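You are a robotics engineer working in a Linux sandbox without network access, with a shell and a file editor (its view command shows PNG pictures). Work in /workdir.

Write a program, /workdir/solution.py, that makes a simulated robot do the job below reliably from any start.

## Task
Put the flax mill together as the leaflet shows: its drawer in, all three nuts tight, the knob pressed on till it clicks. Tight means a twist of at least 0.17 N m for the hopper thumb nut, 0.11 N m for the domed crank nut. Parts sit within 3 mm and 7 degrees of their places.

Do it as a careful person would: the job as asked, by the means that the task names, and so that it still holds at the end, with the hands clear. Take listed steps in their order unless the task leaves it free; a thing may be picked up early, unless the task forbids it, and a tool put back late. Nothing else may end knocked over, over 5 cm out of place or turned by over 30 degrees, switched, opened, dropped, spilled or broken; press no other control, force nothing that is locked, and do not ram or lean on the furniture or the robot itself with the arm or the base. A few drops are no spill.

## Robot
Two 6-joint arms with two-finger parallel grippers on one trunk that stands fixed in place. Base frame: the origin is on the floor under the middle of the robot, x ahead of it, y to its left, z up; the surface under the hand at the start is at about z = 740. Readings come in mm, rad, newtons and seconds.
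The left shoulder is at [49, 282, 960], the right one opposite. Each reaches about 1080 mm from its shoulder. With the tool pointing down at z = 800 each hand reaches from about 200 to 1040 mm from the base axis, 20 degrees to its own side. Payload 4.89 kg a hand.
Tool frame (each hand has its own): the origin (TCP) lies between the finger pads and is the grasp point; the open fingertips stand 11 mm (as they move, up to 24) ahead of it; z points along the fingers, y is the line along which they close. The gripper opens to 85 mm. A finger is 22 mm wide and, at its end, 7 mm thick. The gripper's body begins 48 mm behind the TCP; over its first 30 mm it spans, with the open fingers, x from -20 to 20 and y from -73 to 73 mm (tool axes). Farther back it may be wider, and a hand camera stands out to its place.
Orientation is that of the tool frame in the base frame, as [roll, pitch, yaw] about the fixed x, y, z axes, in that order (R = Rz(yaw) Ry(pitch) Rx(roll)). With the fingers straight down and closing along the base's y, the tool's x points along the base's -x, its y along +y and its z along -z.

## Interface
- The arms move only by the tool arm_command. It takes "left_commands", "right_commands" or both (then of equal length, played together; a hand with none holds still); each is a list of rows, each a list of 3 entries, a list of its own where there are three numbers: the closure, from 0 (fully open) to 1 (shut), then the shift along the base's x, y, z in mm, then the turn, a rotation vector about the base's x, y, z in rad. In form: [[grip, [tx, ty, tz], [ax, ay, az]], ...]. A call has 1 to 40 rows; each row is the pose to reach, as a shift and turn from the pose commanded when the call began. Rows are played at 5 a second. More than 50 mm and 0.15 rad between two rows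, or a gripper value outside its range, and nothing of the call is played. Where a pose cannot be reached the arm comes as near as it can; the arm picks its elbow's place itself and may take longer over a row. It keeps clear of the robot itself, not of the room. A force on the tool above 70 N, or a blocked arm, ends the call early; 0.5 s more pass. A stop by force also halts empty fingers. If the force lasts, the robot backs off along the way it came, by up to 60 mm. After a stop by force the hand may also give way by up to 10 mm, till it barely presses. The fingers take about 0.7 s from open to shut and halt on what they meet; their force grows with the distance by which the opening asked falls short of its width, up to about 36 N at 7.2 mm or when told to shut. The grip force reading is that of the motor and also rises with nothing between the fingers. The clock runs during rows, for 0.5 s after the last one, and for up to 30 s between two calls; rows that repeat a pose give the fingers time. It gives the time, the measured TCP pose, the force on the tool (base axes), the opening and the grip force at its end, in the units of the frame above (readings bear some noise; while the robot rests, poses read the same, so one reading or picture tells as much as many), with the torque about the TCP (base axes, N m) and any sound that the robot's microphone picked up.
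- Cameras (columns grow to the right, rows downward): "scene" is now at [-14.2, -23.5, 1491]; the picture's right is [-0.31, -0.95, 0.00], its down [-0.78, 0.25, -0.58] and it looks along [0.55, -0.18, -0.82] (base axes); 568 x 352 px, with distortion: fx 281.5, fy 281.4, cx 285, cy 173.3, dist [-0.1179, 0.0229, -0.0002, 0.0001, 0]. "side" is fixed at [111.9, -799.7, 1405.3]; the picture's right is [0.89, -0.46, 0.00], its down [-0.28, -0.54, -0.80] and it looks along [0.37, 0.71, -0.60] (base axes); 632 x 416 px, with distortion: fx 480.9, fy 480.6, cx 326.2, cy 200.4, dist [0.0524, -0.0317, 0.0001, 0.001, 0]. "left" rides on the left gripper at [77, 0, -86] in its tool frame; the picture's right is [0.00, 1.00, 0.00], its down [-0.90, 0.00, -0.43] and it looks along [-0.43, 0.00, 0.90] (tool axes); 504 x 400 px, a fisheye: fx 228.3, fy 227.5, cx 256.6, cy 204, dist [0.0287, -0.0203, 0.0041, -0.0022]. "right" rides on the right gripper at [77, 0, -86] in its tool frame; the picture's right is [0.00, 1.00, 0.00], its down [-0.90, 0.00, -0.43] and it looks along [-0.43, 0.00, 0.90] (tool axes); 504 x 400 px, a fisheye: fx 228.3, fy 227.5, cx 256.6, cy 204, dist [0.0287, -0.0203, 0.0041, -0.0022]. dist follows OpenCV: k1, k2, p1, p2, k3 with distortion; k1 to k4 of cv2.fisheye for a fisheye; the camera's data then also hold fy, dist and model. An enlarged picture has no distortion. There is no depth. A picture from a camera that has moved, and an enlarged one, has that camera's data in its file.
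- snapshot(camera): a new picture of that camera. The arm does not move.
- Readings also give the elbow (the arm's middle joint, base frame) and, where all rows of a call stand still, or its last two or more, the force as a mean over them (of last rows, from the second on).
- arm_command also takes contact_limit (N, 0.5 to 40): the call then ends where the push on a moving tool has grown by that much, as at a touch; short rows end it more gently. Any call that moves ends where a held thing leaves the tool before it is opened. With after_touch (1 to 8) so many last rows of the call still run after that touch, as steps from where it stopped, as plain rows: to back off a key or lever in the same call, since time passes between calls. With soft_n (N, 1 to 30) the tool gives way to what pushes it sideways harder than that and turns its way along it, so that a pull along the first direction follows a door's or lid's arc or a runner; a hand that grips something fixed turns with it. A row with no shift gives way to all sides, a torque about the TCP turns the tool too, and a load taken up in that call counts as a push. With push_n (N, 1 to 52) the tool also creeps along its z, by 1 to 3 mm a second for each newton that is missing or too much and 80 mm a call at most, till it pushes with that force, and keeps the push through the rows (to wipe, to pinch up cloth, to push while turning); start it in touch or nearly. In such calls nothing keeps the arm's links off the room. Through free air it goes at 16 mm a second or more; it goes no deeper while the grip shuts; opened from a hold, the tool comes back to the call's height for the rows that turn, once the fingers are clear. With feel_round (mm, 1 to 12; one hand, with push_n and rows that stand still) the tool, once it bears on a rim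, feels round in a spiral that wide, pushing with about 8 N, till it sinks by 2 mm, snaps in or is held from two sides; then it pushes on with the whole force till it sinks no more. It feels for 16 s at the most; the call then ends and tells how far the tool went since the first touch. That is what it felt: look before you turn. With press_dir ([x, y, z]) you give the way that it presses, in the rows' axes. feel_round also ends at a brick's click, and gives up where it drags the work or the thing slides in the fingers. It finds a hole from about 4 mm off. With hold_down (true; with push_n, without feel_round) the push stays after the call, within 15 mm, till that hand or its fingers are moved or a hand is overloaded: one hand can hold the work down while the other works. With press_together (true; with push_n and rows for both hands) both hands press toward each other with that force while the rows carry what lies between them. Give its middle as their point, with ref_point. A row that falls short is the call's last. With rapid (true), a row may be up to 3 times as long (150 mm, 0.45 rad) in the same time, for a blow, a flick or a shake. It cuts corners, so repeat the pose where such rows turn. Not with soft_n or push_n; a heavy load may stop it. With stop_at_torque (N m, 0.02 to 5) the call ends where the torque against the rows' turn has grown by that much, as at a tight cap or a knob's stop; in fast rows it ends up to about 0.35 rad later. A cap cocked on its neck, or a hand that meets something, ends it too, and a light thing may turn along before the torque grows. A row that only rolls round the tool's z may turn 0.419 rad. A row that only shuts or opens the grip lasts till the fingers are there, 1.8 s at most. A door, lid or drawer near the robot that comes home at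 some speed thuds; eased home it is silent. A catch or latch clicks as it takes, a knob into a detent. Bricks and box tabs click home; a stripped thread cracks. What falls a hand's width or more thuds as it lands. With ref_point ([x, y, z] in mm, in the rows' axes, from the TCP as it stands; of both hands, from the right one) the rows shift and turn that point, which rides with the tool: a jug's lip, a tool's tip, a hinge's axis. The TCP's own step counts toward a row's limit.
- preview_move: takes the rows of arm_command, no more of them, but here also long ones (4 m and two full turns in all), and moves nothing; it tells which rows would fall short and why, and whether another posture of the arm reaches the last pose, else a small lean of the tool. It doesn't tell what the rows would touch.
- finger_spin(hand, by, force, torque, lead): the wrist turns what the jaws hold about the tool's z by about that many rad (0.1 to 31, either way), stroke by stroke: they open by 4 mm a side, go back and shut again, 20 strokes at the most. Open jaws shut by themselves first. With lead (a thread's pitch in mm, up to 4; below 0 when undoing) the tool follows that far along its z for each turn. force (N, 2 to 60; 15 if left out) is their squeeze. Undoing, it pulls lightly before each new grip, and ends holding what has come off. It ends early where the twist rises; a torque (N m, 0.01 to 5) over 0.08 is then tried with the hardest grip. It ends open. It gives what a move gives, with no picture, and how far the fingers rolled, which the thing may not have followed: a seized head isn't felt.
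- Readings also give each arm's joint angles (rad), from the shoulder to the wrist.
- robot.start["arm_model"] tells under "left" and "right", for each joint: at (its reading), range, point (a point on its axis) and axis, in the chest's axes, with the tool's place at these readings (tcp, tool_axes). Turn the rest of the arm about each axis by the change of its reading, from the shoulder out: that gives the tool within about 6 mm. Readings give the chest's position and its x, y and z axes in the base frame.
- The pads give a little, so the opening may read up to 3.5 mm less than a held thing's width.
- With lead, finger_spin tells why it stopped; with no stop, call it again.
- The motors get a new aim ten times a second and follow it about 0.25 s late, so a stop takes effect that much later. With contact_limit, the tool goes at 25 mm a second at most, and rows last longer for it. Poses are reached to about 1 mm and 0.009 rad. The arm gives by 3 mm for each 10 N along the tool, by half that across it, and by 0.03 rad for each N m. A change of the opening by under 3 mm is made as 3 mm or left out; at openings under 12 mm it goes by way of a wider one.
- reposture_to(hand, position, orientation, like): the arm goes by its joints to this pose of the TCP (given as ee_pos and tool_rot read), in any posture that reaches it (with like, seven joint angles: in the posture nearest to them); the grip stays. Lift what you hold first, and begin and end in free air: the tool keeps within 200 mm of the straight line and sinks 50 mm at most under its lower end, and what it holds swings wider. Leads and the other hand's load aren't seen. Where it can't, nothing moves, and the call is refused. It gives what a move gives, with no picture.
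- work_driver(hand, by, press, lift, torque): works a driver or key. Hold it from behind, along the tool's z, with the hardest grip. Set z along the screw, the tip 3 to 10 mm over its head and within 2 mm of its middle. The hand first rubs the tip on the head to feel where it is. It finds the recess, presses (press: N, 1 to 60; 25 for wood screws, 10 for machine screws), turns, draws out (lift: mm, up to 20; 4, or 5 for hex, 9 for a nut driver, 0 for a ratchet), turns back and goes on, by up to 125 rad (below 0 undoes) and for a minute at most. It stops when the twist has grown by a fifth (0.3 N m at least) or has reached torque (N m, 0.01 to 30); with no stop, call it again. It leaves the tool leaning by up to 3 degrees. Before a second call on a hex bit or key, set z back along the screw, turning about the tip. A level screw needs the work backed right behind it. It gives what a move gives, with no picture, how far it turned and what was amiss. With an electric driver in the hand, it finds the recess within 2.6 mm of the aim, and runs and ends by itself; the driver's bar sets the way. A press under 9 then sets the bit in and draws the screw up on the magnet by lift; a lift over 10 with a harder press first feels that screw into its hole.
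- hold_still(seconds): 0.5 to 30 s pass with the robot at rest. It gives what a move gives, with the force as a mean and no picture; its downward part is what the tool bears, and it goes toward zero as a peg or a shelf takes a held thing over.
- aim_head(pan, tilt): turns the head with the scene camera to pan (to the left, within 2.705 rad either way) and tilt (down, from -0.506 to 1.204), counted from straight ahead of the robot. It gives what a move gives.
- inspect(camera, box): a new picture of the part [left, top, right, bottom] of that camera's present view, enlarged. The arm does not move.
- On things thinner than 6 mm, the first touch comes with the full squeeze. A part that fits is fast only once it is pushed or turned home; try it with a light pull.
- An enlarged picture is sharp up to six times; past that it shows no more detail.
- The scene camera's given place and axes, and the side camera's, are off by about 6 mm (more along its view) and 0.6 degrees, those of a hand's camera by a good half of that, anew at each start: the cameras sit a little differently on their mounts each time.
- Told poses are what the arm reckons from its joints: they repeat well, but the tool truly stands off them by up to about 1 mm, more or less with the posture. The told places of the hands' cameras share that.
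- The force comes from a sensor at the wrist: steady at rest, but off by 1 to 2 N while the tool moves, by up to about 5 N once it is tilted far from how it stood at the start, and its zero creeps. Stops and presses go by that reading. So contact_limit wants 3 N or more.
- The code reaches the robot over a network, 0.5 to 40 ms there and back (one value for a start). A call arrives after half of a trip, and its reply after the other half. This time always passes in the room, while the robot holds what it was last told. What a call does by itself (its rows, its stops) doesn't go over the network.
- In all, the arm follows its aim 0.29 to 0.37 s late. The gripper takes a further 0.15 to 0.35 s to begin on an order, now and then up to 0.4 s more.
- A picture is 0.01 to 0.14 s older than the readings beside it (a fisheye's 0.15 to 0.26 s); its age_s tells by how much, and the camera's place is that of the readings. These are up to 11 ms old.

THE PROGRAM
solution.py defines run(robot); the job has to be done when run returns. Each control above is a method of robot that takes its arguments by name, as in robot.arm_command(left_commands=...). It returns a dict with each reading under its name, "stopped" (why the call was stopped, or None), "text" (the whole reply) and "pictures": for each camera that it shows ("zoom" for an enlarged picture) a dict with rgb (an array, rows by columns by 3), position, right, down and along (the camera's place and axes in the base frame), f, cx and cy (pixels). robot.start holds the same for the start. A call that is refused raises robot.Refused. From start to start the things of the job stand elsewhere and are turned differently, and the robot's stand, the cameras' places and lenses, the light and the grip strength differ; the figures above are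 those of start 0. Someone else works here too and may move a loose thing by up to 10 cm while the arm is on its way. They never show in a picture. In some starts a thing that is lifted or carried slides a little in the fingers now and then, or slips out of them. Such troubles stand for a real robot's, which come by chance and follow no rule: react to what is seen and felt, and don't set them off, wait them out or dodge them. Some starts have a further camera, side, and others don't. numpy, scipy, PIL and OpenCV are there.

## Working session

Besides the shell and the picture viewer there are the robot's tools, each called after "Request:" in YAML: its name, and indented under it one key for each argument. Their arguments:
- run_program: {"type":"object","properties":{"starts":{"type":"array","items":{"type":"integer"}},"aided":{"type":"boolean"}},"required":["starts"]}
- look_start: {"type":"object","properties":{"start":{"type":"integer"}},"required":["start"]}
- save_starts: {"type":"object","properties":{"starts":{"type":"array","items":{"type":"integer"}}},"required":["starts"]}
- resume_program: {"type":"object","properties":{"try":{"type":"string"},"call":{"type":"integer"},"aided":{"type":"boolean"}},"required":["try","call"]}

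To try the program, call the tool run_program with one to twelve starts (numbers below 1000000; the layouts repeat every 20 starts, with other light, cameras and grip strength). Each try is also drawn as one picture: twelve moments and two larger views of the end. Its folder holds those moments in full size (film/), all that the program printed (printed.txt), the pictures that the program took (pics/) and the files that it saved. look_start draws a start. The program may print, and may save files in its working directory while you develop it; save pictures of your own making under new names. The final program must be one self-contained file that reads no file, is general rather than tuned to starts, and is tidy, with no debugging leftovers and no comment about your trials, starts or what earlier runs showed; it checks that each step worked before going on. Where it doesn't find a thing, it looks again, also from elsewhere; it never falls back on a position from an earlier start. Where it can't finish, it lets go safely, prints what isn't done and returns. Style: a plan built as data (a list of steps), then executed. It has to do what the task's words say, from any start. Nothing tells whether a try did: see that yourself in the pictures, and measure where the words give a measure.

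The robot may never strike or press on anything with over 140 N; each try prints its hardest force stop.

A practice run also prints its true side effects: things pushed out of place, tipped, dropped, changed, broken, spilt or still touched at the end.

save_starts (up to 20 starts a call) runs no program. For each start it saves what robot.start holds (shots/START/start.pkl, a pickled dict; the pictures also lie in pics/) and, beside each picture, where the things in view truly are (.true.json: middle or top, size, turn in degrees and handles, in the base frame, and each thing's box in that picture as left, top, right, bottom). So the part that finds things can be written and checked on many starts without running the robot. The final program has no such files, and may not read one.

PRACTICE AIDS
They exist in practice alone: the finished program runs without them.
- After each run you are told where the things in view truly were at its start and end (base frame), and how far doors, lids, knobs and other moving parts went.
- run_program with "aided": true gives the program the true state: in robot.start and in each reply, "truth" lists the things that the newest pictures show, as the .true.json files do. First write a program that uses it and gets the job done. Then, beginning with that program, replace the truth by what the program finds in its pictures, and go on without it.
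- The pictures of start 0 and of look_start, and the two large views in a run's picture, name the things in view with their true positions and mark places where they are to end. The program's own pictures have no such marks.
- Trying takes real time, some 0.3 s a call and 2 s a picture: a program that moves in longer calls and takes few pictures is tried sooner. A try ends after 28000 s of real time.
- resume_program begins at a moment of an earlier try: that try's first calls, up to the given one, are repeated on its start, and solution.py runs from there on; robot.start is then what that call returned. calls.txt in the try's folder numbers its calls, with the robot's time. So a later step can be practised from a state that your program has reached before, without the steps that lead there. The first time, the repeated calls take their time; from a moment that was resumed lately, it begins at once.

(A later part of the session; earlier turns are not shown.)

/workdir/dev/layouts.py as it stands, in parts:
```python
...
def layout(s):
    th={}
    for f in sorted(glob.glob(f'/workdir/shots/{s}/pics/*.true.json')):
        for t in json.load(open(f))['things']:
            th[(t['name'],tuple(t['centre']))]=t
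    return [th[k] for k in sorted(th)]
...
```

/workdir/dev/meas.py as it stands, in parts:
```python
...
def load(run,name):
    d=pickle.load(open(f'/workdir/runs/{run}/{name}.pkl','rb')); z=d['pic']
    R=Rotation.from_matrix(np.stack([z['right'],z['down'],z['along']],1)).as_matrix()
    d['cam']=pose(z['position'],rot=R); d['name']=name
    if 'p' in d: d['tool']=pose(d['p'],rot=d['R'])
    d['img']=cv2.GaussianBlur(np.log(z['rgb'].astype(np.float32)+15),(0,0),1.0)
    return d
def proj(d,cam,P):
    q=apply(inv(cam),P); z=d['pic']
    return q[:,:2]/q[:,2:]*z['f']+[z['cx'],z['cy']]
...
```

```bash
cd /workdir && ls runs/017_start0 runs/017_start0/pics shots shots/0 shots/0/pics && cat runs/017_start0/calls.txt | cut -c1-200 | head -40 && cat dev/sheet.py && cat shots/0/pics/000_scene.true.json | head -c 5000
```

```text
runs/017_start0:
calls.txt
film
film.png
left_cal0.pkl
left_cal1.pkl
left_cal2.pkl
left_tile0.pkl
left_tile1.pkl
left_tile2.pkl
left_tile3.pkl
left_wide.pkl
pics
printed.txt
right_cal0.pkl
right_cal1.pkl
right_cal2.pkl
right_tile0.pkl
right_tile1.pkl
right_tile2.pkl
right_tile3.pkl
right_wide.pkl
solution.py

runs/017_start0/pics:
000_left.json
000_left.png
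000_right.json
000_right.png
000_scene.json
000_scene.png
000_side.json
000_side.png
003_zoom.json
003_zoom.png
004_zoom.json
004_zoom.png
005_zoom.json
005_zoom.png
006_zoom.json
006_zoom.png
007_zoom.json
007_zoom.png
008_zoom.json
008_zoom.png
009_zoom.json
009_zoom.png
010_zoom.json
010_zoom.png
011_zoom.json
011_zoom.png
012_zoom.json
012_zoom.png
016_zoom.json
016_zoom.png
019_zoom.json
019_zoom.png
022_zoom.json
022_zoom.png
027_zoom.json
027_zoom.png
030_zoom.json
030_zoom.png
033_zoom.json
033_zoom.png

shots:
0
1
10
11
12
13
14
15
16
17
18
19
2
3
4
5
6
7
8
9

shots/0:
pics
start.pkl

shots/0/pics:
000_left.json
000_left.png
000_left.true.json
000_right.json
000_right.png
000_right.true.json
000_scene.json
000_scene.png
000_scene.true.json
000_side.json
000_side.png
000_side.true.json
1 1.9 s arm_command
2 3.5 s arm_command
3 3.5 s inspect
4 3.5 s inspect
5 3.5 s inspect
6 3.6 s inspect
7 3.6 s inspect
8 3.6 s inspect
9 3.6 s inspect
10 3.6 s inspect
11 3.6 s inspect
12 3.7 s inspect
13 5.5 s arm_command
14 8.4 s arm_command
15 8.4 s inspect
16 11.4 s arm_command
17 11.4 s inspect
18 16.5 s arm_command
19 16.5 s inspect
20 19.4 s arm_command
21 22.4 s arm_command
22 25.1 s arm_command
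23 25.1 s inspect
24 28.1 s arm_command
25 28.1 s inspect
26 33.2 s arm_command
27 33.2 s inspect
28 36.0 s arm_command
import sys,pickle
from PIL import Image, ImageDraw
out=sys.argv[1]; cols=int(sys.argv[2]); sc=float(sys.argv[3]); fs=sys.argv[4:]
ims=[Image.fromarray(pickle.load(open(f,'rb'))['pic']['rgb']) if f.endswith('pkl') else Image.open(f).convert('RGB') for f in fs]
ims=[m.resize((int(m.size[0]*sc),int(m.size[1]*sc)),Image.LANCZOS) for m in ims]
w=max(m.size[0] for m in ims); h=max(m.size[1] for m in ims)
im=Image.new('RGB',(cols*w,((len(ims)+cols-1)//cols)*h))
for i,m in enumerate(ims):
    ImageDraw.Draw(m).text((4,2),'/'.join(fs[i].split('/')[-2:]),fill=(255,255,0))
    im.paste(m,((i%cols)*w,(i//cols)*h))
im.save(out)
{"time_s": 0.0, "things": [{"name": "mill body", "centre": [581.0, -113.0, 789.0], "size": [164.0, 104.0, 99.0], "yaw": 111.0, "tilt": 0, "foot_top_z": [740.0, 839.0], "box": [221, 123, 283, 181]}, {"name": "burr ring", "centre": [439.0, -100.0, 751.0], "size": [42.0, 55.0, 22.0], "yaw": 149.0, "tilt": 0, "foot_top_z": [740.0, 762.0], "box": [254, 185, 272, 201]}, {"name": "burr spindle", "centre": [714.0, 131.0, 792.0], "size": [27.0, 28.0, 104.0], "yaw": 139.0, "tilt": 0, "foot_top_z": [740.0, 844.0], "box": [167, 126, 182, 152]}, {"name": "mill hopper", "centre": [624.0, 77.0, 766.0], "size": [156.0, 56.0, 52.0], "yaw": -89.0, "tilt": 0, "foot_top_z": [740.0, 792.0], "box": [172, 147, 220, 173]}, {"name": "flanged bush", "centre": [409.0, -244.0, 751.0], "size": [21.0, 21.0, 21.0], "yaw": -62.0, "tilt": 0, "foot_top_z": [740.0, 761.0], "box": [307, 184, 315, 191]}, {"name": "hopper cover", "centre": [448.0, -457.0, 744.0], "size": [56.0, 56.0, 9.0], "yaw": -62.0, "tilt": 0, "foot_top_z": [740.0, 749.0], "box": [356, 155, 375, 170]}, {"name":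 "spacer collar", "centre": [401.0, 0.0, 745.0], "size": [26.0, 26.0, 11.0], "yaw": 43.0, "tilt": 0, "foot_top_z": [740.0, 751.0], "box": [228, 209, 238, 219]}, {"name": "mill crank", "centre": [639.0, -258.0, 752.0], "size": [91.0, 20.0, 25.0], "yaw": -149.0, "tilt": 0, "foot_top_z": [740.0, 765.0], "box": [279, 128, 300, 144]}, {"name": "meal drawer", "centre": [482.0, 165.0, 761.0], "size": [68.0, 120.0, 43.0], "yaw": -62.0, "tilt": 0, "foot_top_z": [740.0, 783.0], "box": [152, 184, 191, 223]}, {"name": "hopper thumb nut", "centre": [518.0, 19.0, 747.0], "size": [22.0, 22.0, 14.0], "yaw": -58.0, "tilt": 0, "foot_top_z": [740.0, 754.0], "box": [215, 179, 223, 187]}, {"name": "hopper thumb nut", "centre": [551.0, -262.0, 747.0], "size": [22.0, 22.0, 14.0], "yaw": -152.0, "tilt": 0, "foot_top_z": [740.0, 754.0], "box": [296, 149, 303, 156]}, {"name": "domed crank nut", "centre": [489.0, -350.0, 749.0], "size": [24.0, 24.0, 18.0], "yaw": -130.0, "tilt": 0, "foot_top_z": [740.0, 758.0], "box": [327, 157, 335, 164]}, {"name": "crank knob", "centre": [676.0, -381.0, 756.0], "size": [28.0, 28.0, 33.0], "yaw": 52.0, "tilt": 0, "foot_top_z": [740.0, 773.0], "box": [314, 114, 322, 124]}]}
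```

View /workdir/pics/layouts.png

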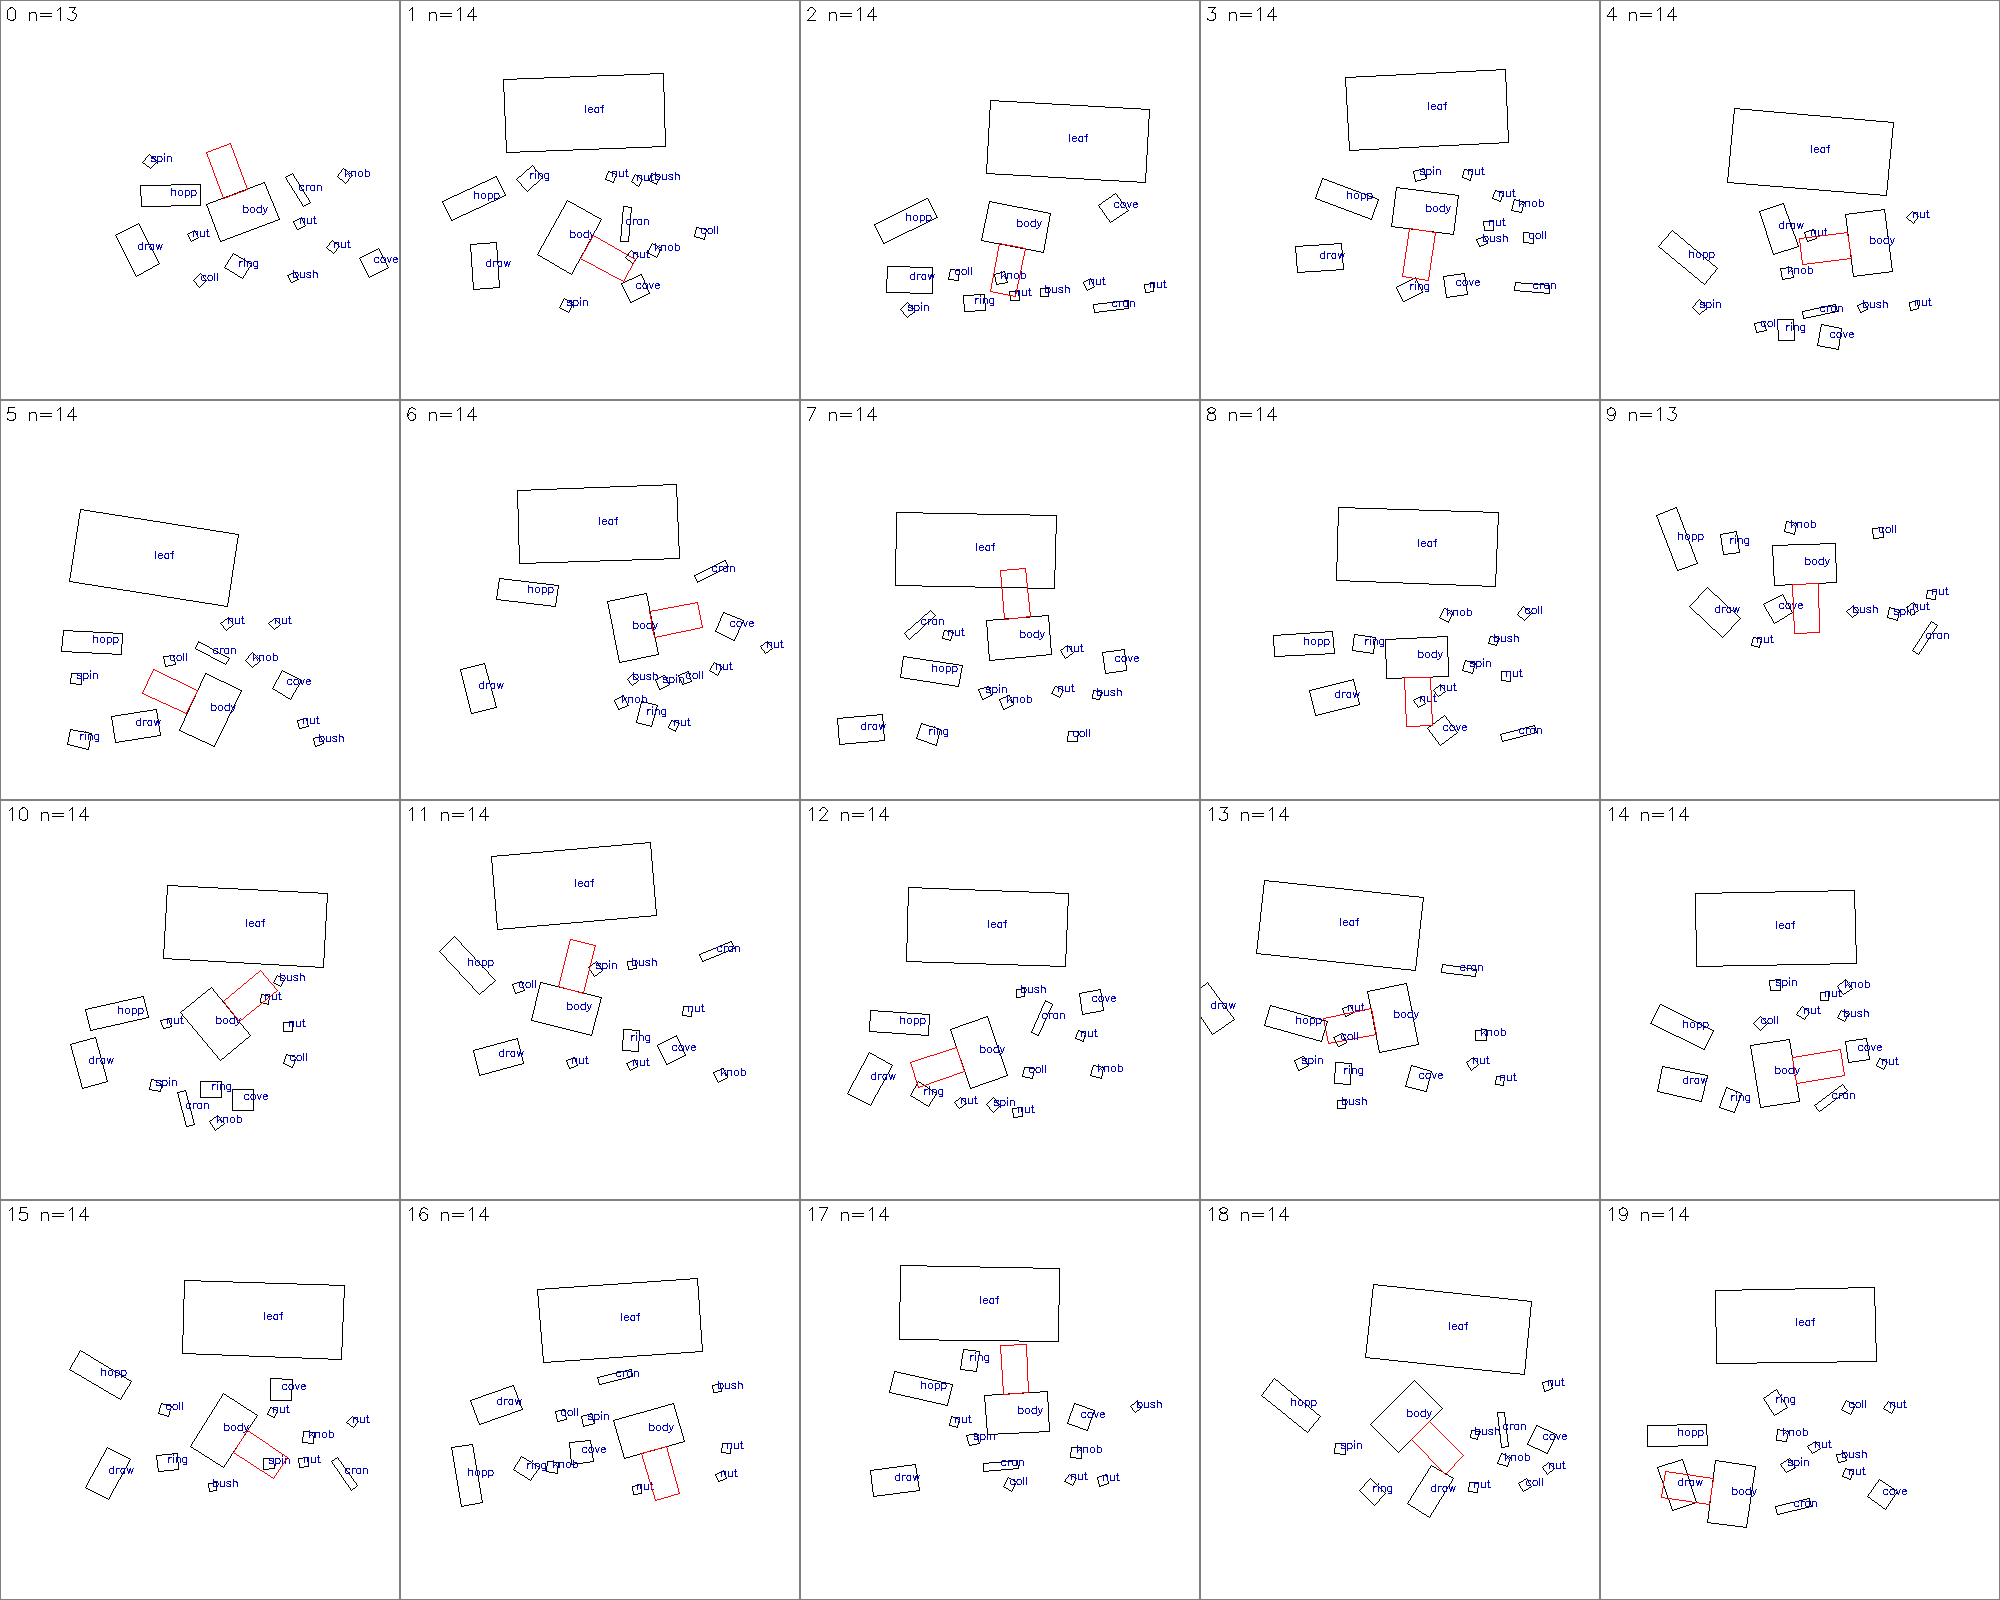

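```bash
cd /workdir && python3 dev/sheet.py pics/wide_all.png 4 0.95 runs/017_start*/*_wide.pkl
```

```text
(no output)
```

View /workdir/pics/wide_all.png

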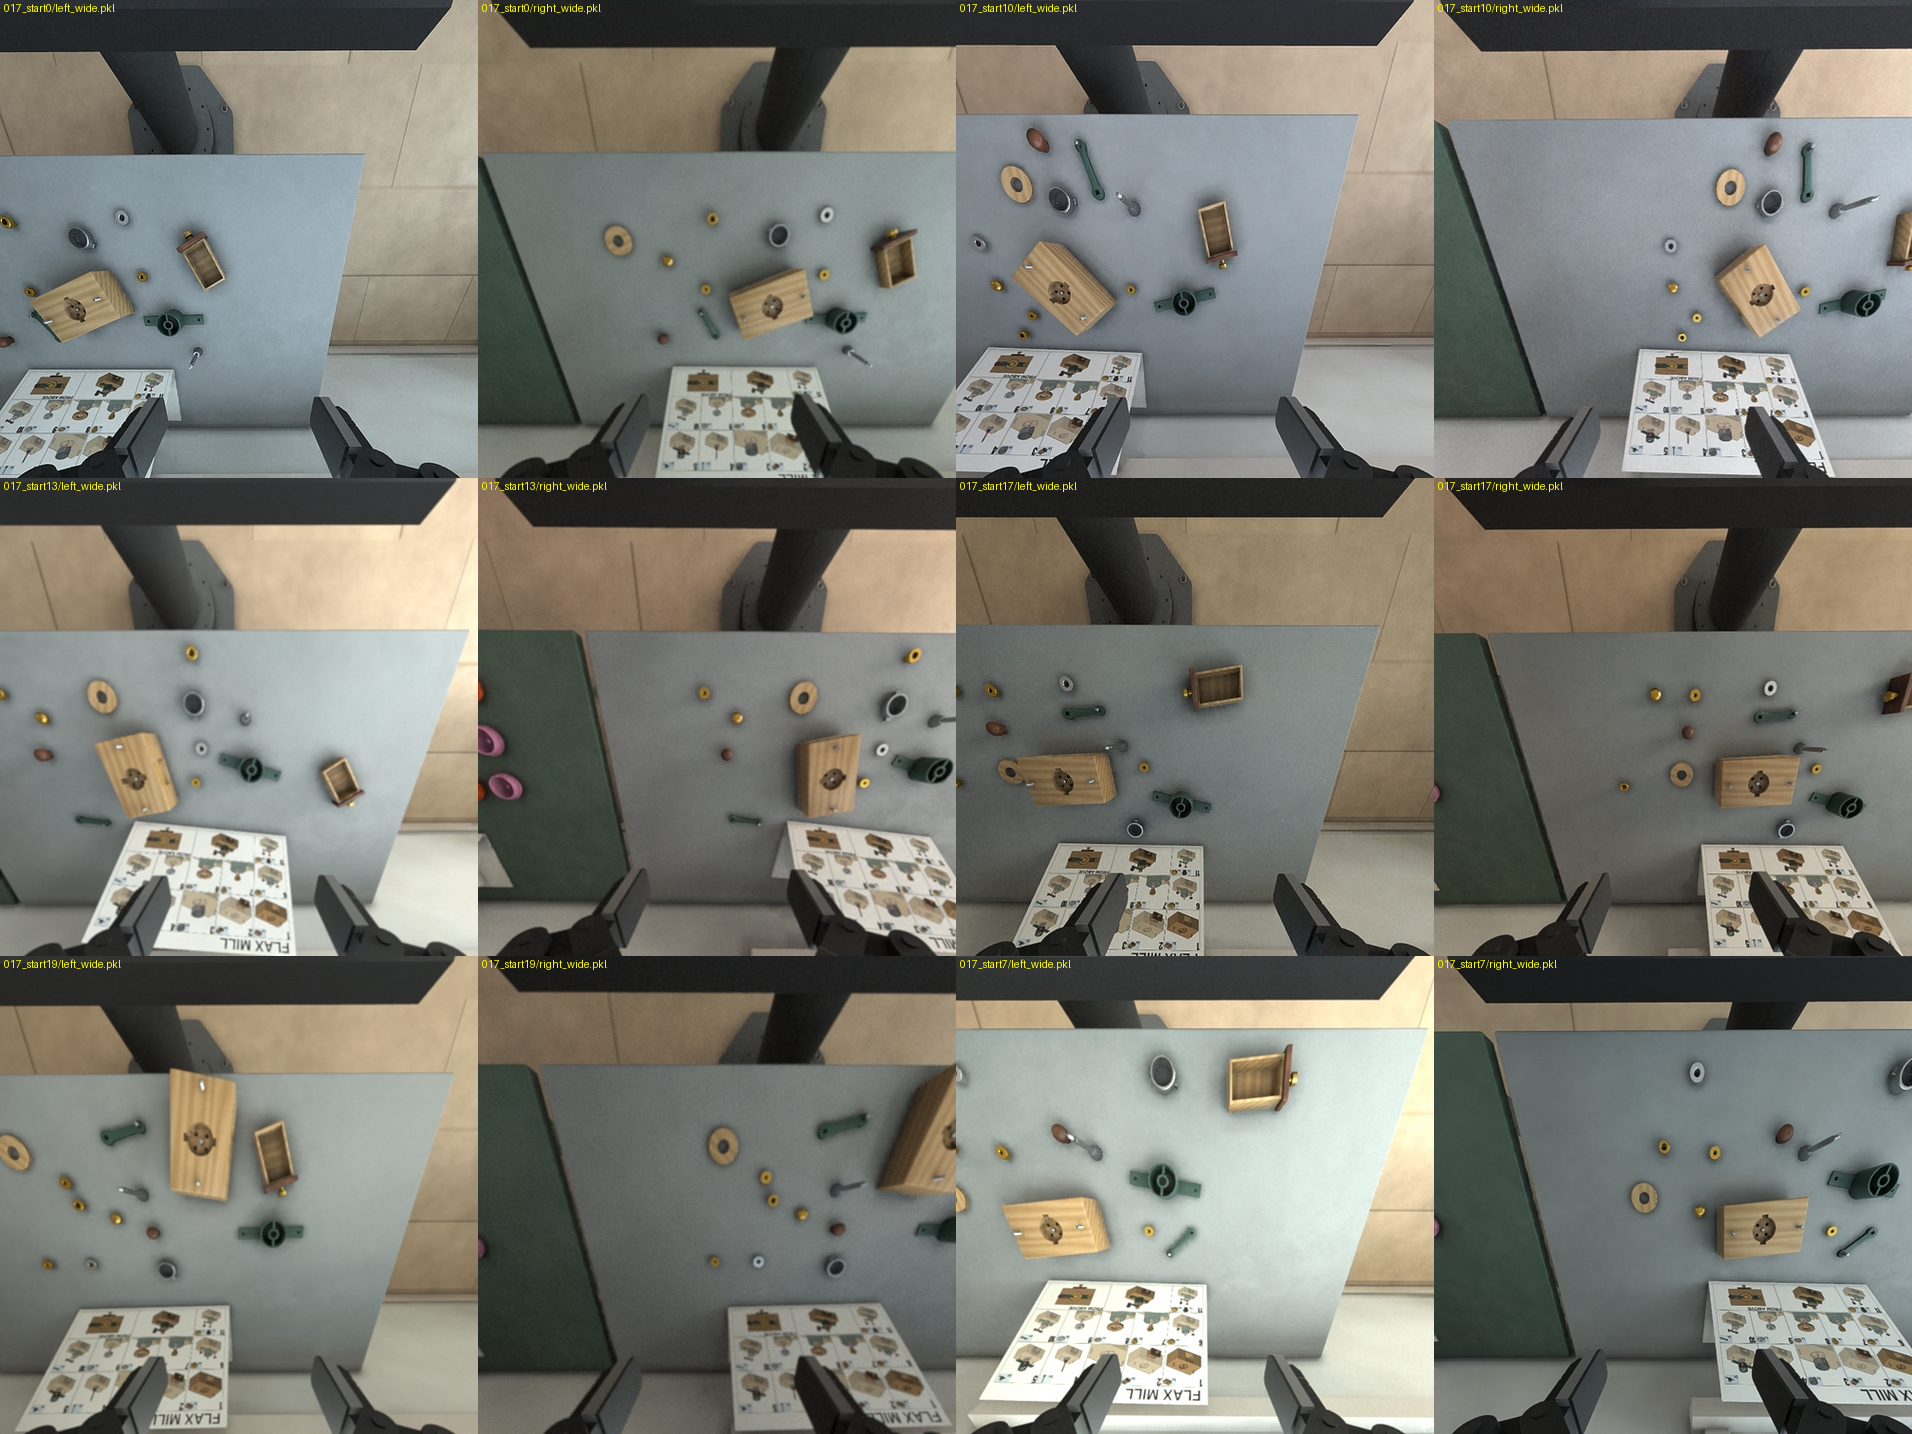

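```bash
cd /workdir && cat > dev/t1.py <<'EOF'
from meas import *
def top(ds,mm=1.0):
    C=ds[0]['cam'][:3,3]; H=C[2]-740
    W,Hh=800,760
    y0=C[1]+400; x0=930
    u,v=np.meshgrid(np.arange(W),np.arange(Hh))
    P=np.stack([x0-v*mm,y0-u*mm,0*u+740.],-1).reshape(-1,3)
    out=np.zeros((Hh,W,3),np.uint8)
    for d in ds:
        uv=proj(d,d['cam'],P).reshape(Hh,W,2).astype(np.float32)
        im=cv2.remap(d['pic']['rgb'],uv[...,0],uv[...,1],cv2.INTER_LINEAR)
        ok=(uv>0).all(-1)&(uv<503).all(-1)
        out[ok]=im[ok]
    return out
rows=[]
for s in (7,17,19):
    rows.append(np.hstack([top([load(f'017_start{s}',f'{h}_{n}') for n in ('wide','tile0','tile1','tile2','tile3')]) for h in ('left','right')]))
cv2.imwrite('/workdir/pics/top.png',np.vstack(rows[:2])[...,::-1])
d=load('017_start7','left_tile0'); print({k:v for k,v in d['pic'].items() if k!='rgb'})
import pickle
st=pickle.load(open('/workdir/shots/0/start.pkl','rb')); print(st.keys()); print({k:v for k,v in st['pictures']['left'].items() if k!='rgb'})
print([t for t in layout(7) if 'leaf' in t['name']])
EOF
cd dev && python3 t1.py; cd .. ; python3 dev/sheet.py pics/scenes.png 5 0.68 $(for i in $(seq 0 19); do echo shots/$i/pics/000_scene.png; done)
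```

```text
{'position': array([ 491.9,  250. , 1277.5]), 'right': array([ 0.,  1., -0.]), 'down': array([0.903, 0.   , 0.43 ]), 'along': array([ 0.43 , -0.   , -0.903]), 'f': 421.6, 'cx': 439.4, 'cy': 625.5, 'age_s': 0.201}
dict_keys(['stopped', 'text', 'clock', 'left_ee_pos', 'left_tool_rot', 'left_ft_force', 'left_torque', 'left_opening', 'left_grasp_force', 'left_joint angles', 'left_elbow', 'right_ee_pos', 'right_tool_rot', 'right_ft_force', 'right_torque', 'right_opening', 'right_grasp_force', 'right_joint angles', 'right_elbow', 'chest position', 'chest axes', 'head pan, tilt', 'pictures', 'arm_model'])
{'position': array([ 617.4,  235. , 1107.1]), 'right': array([ 0.001,  1.   , -0.   ]), 'down': array([ 0.903, -0.001,  0.43 ]), 'along': array([ 0.43 , -0.001, -0.903]), 'f': 228.3, 'cx': 256.6, 'cy': 204.0, 'fy': 227.5, 'dist': array([ 0.029, -0.02 ,  0.004, -0.002]), 'model': 'fisheye', 'age_s': 0.202}
[{'name': 'leaflet', 'centre': [743.0, 64.0, 873.0], 'size': [420.0, 193.0, 265.0], 'yaw': -91.0, 'tilt': 0, 'foot_top_z': [740.0, 1005.0], 'box': [370, 34, 566, 263]}]
```

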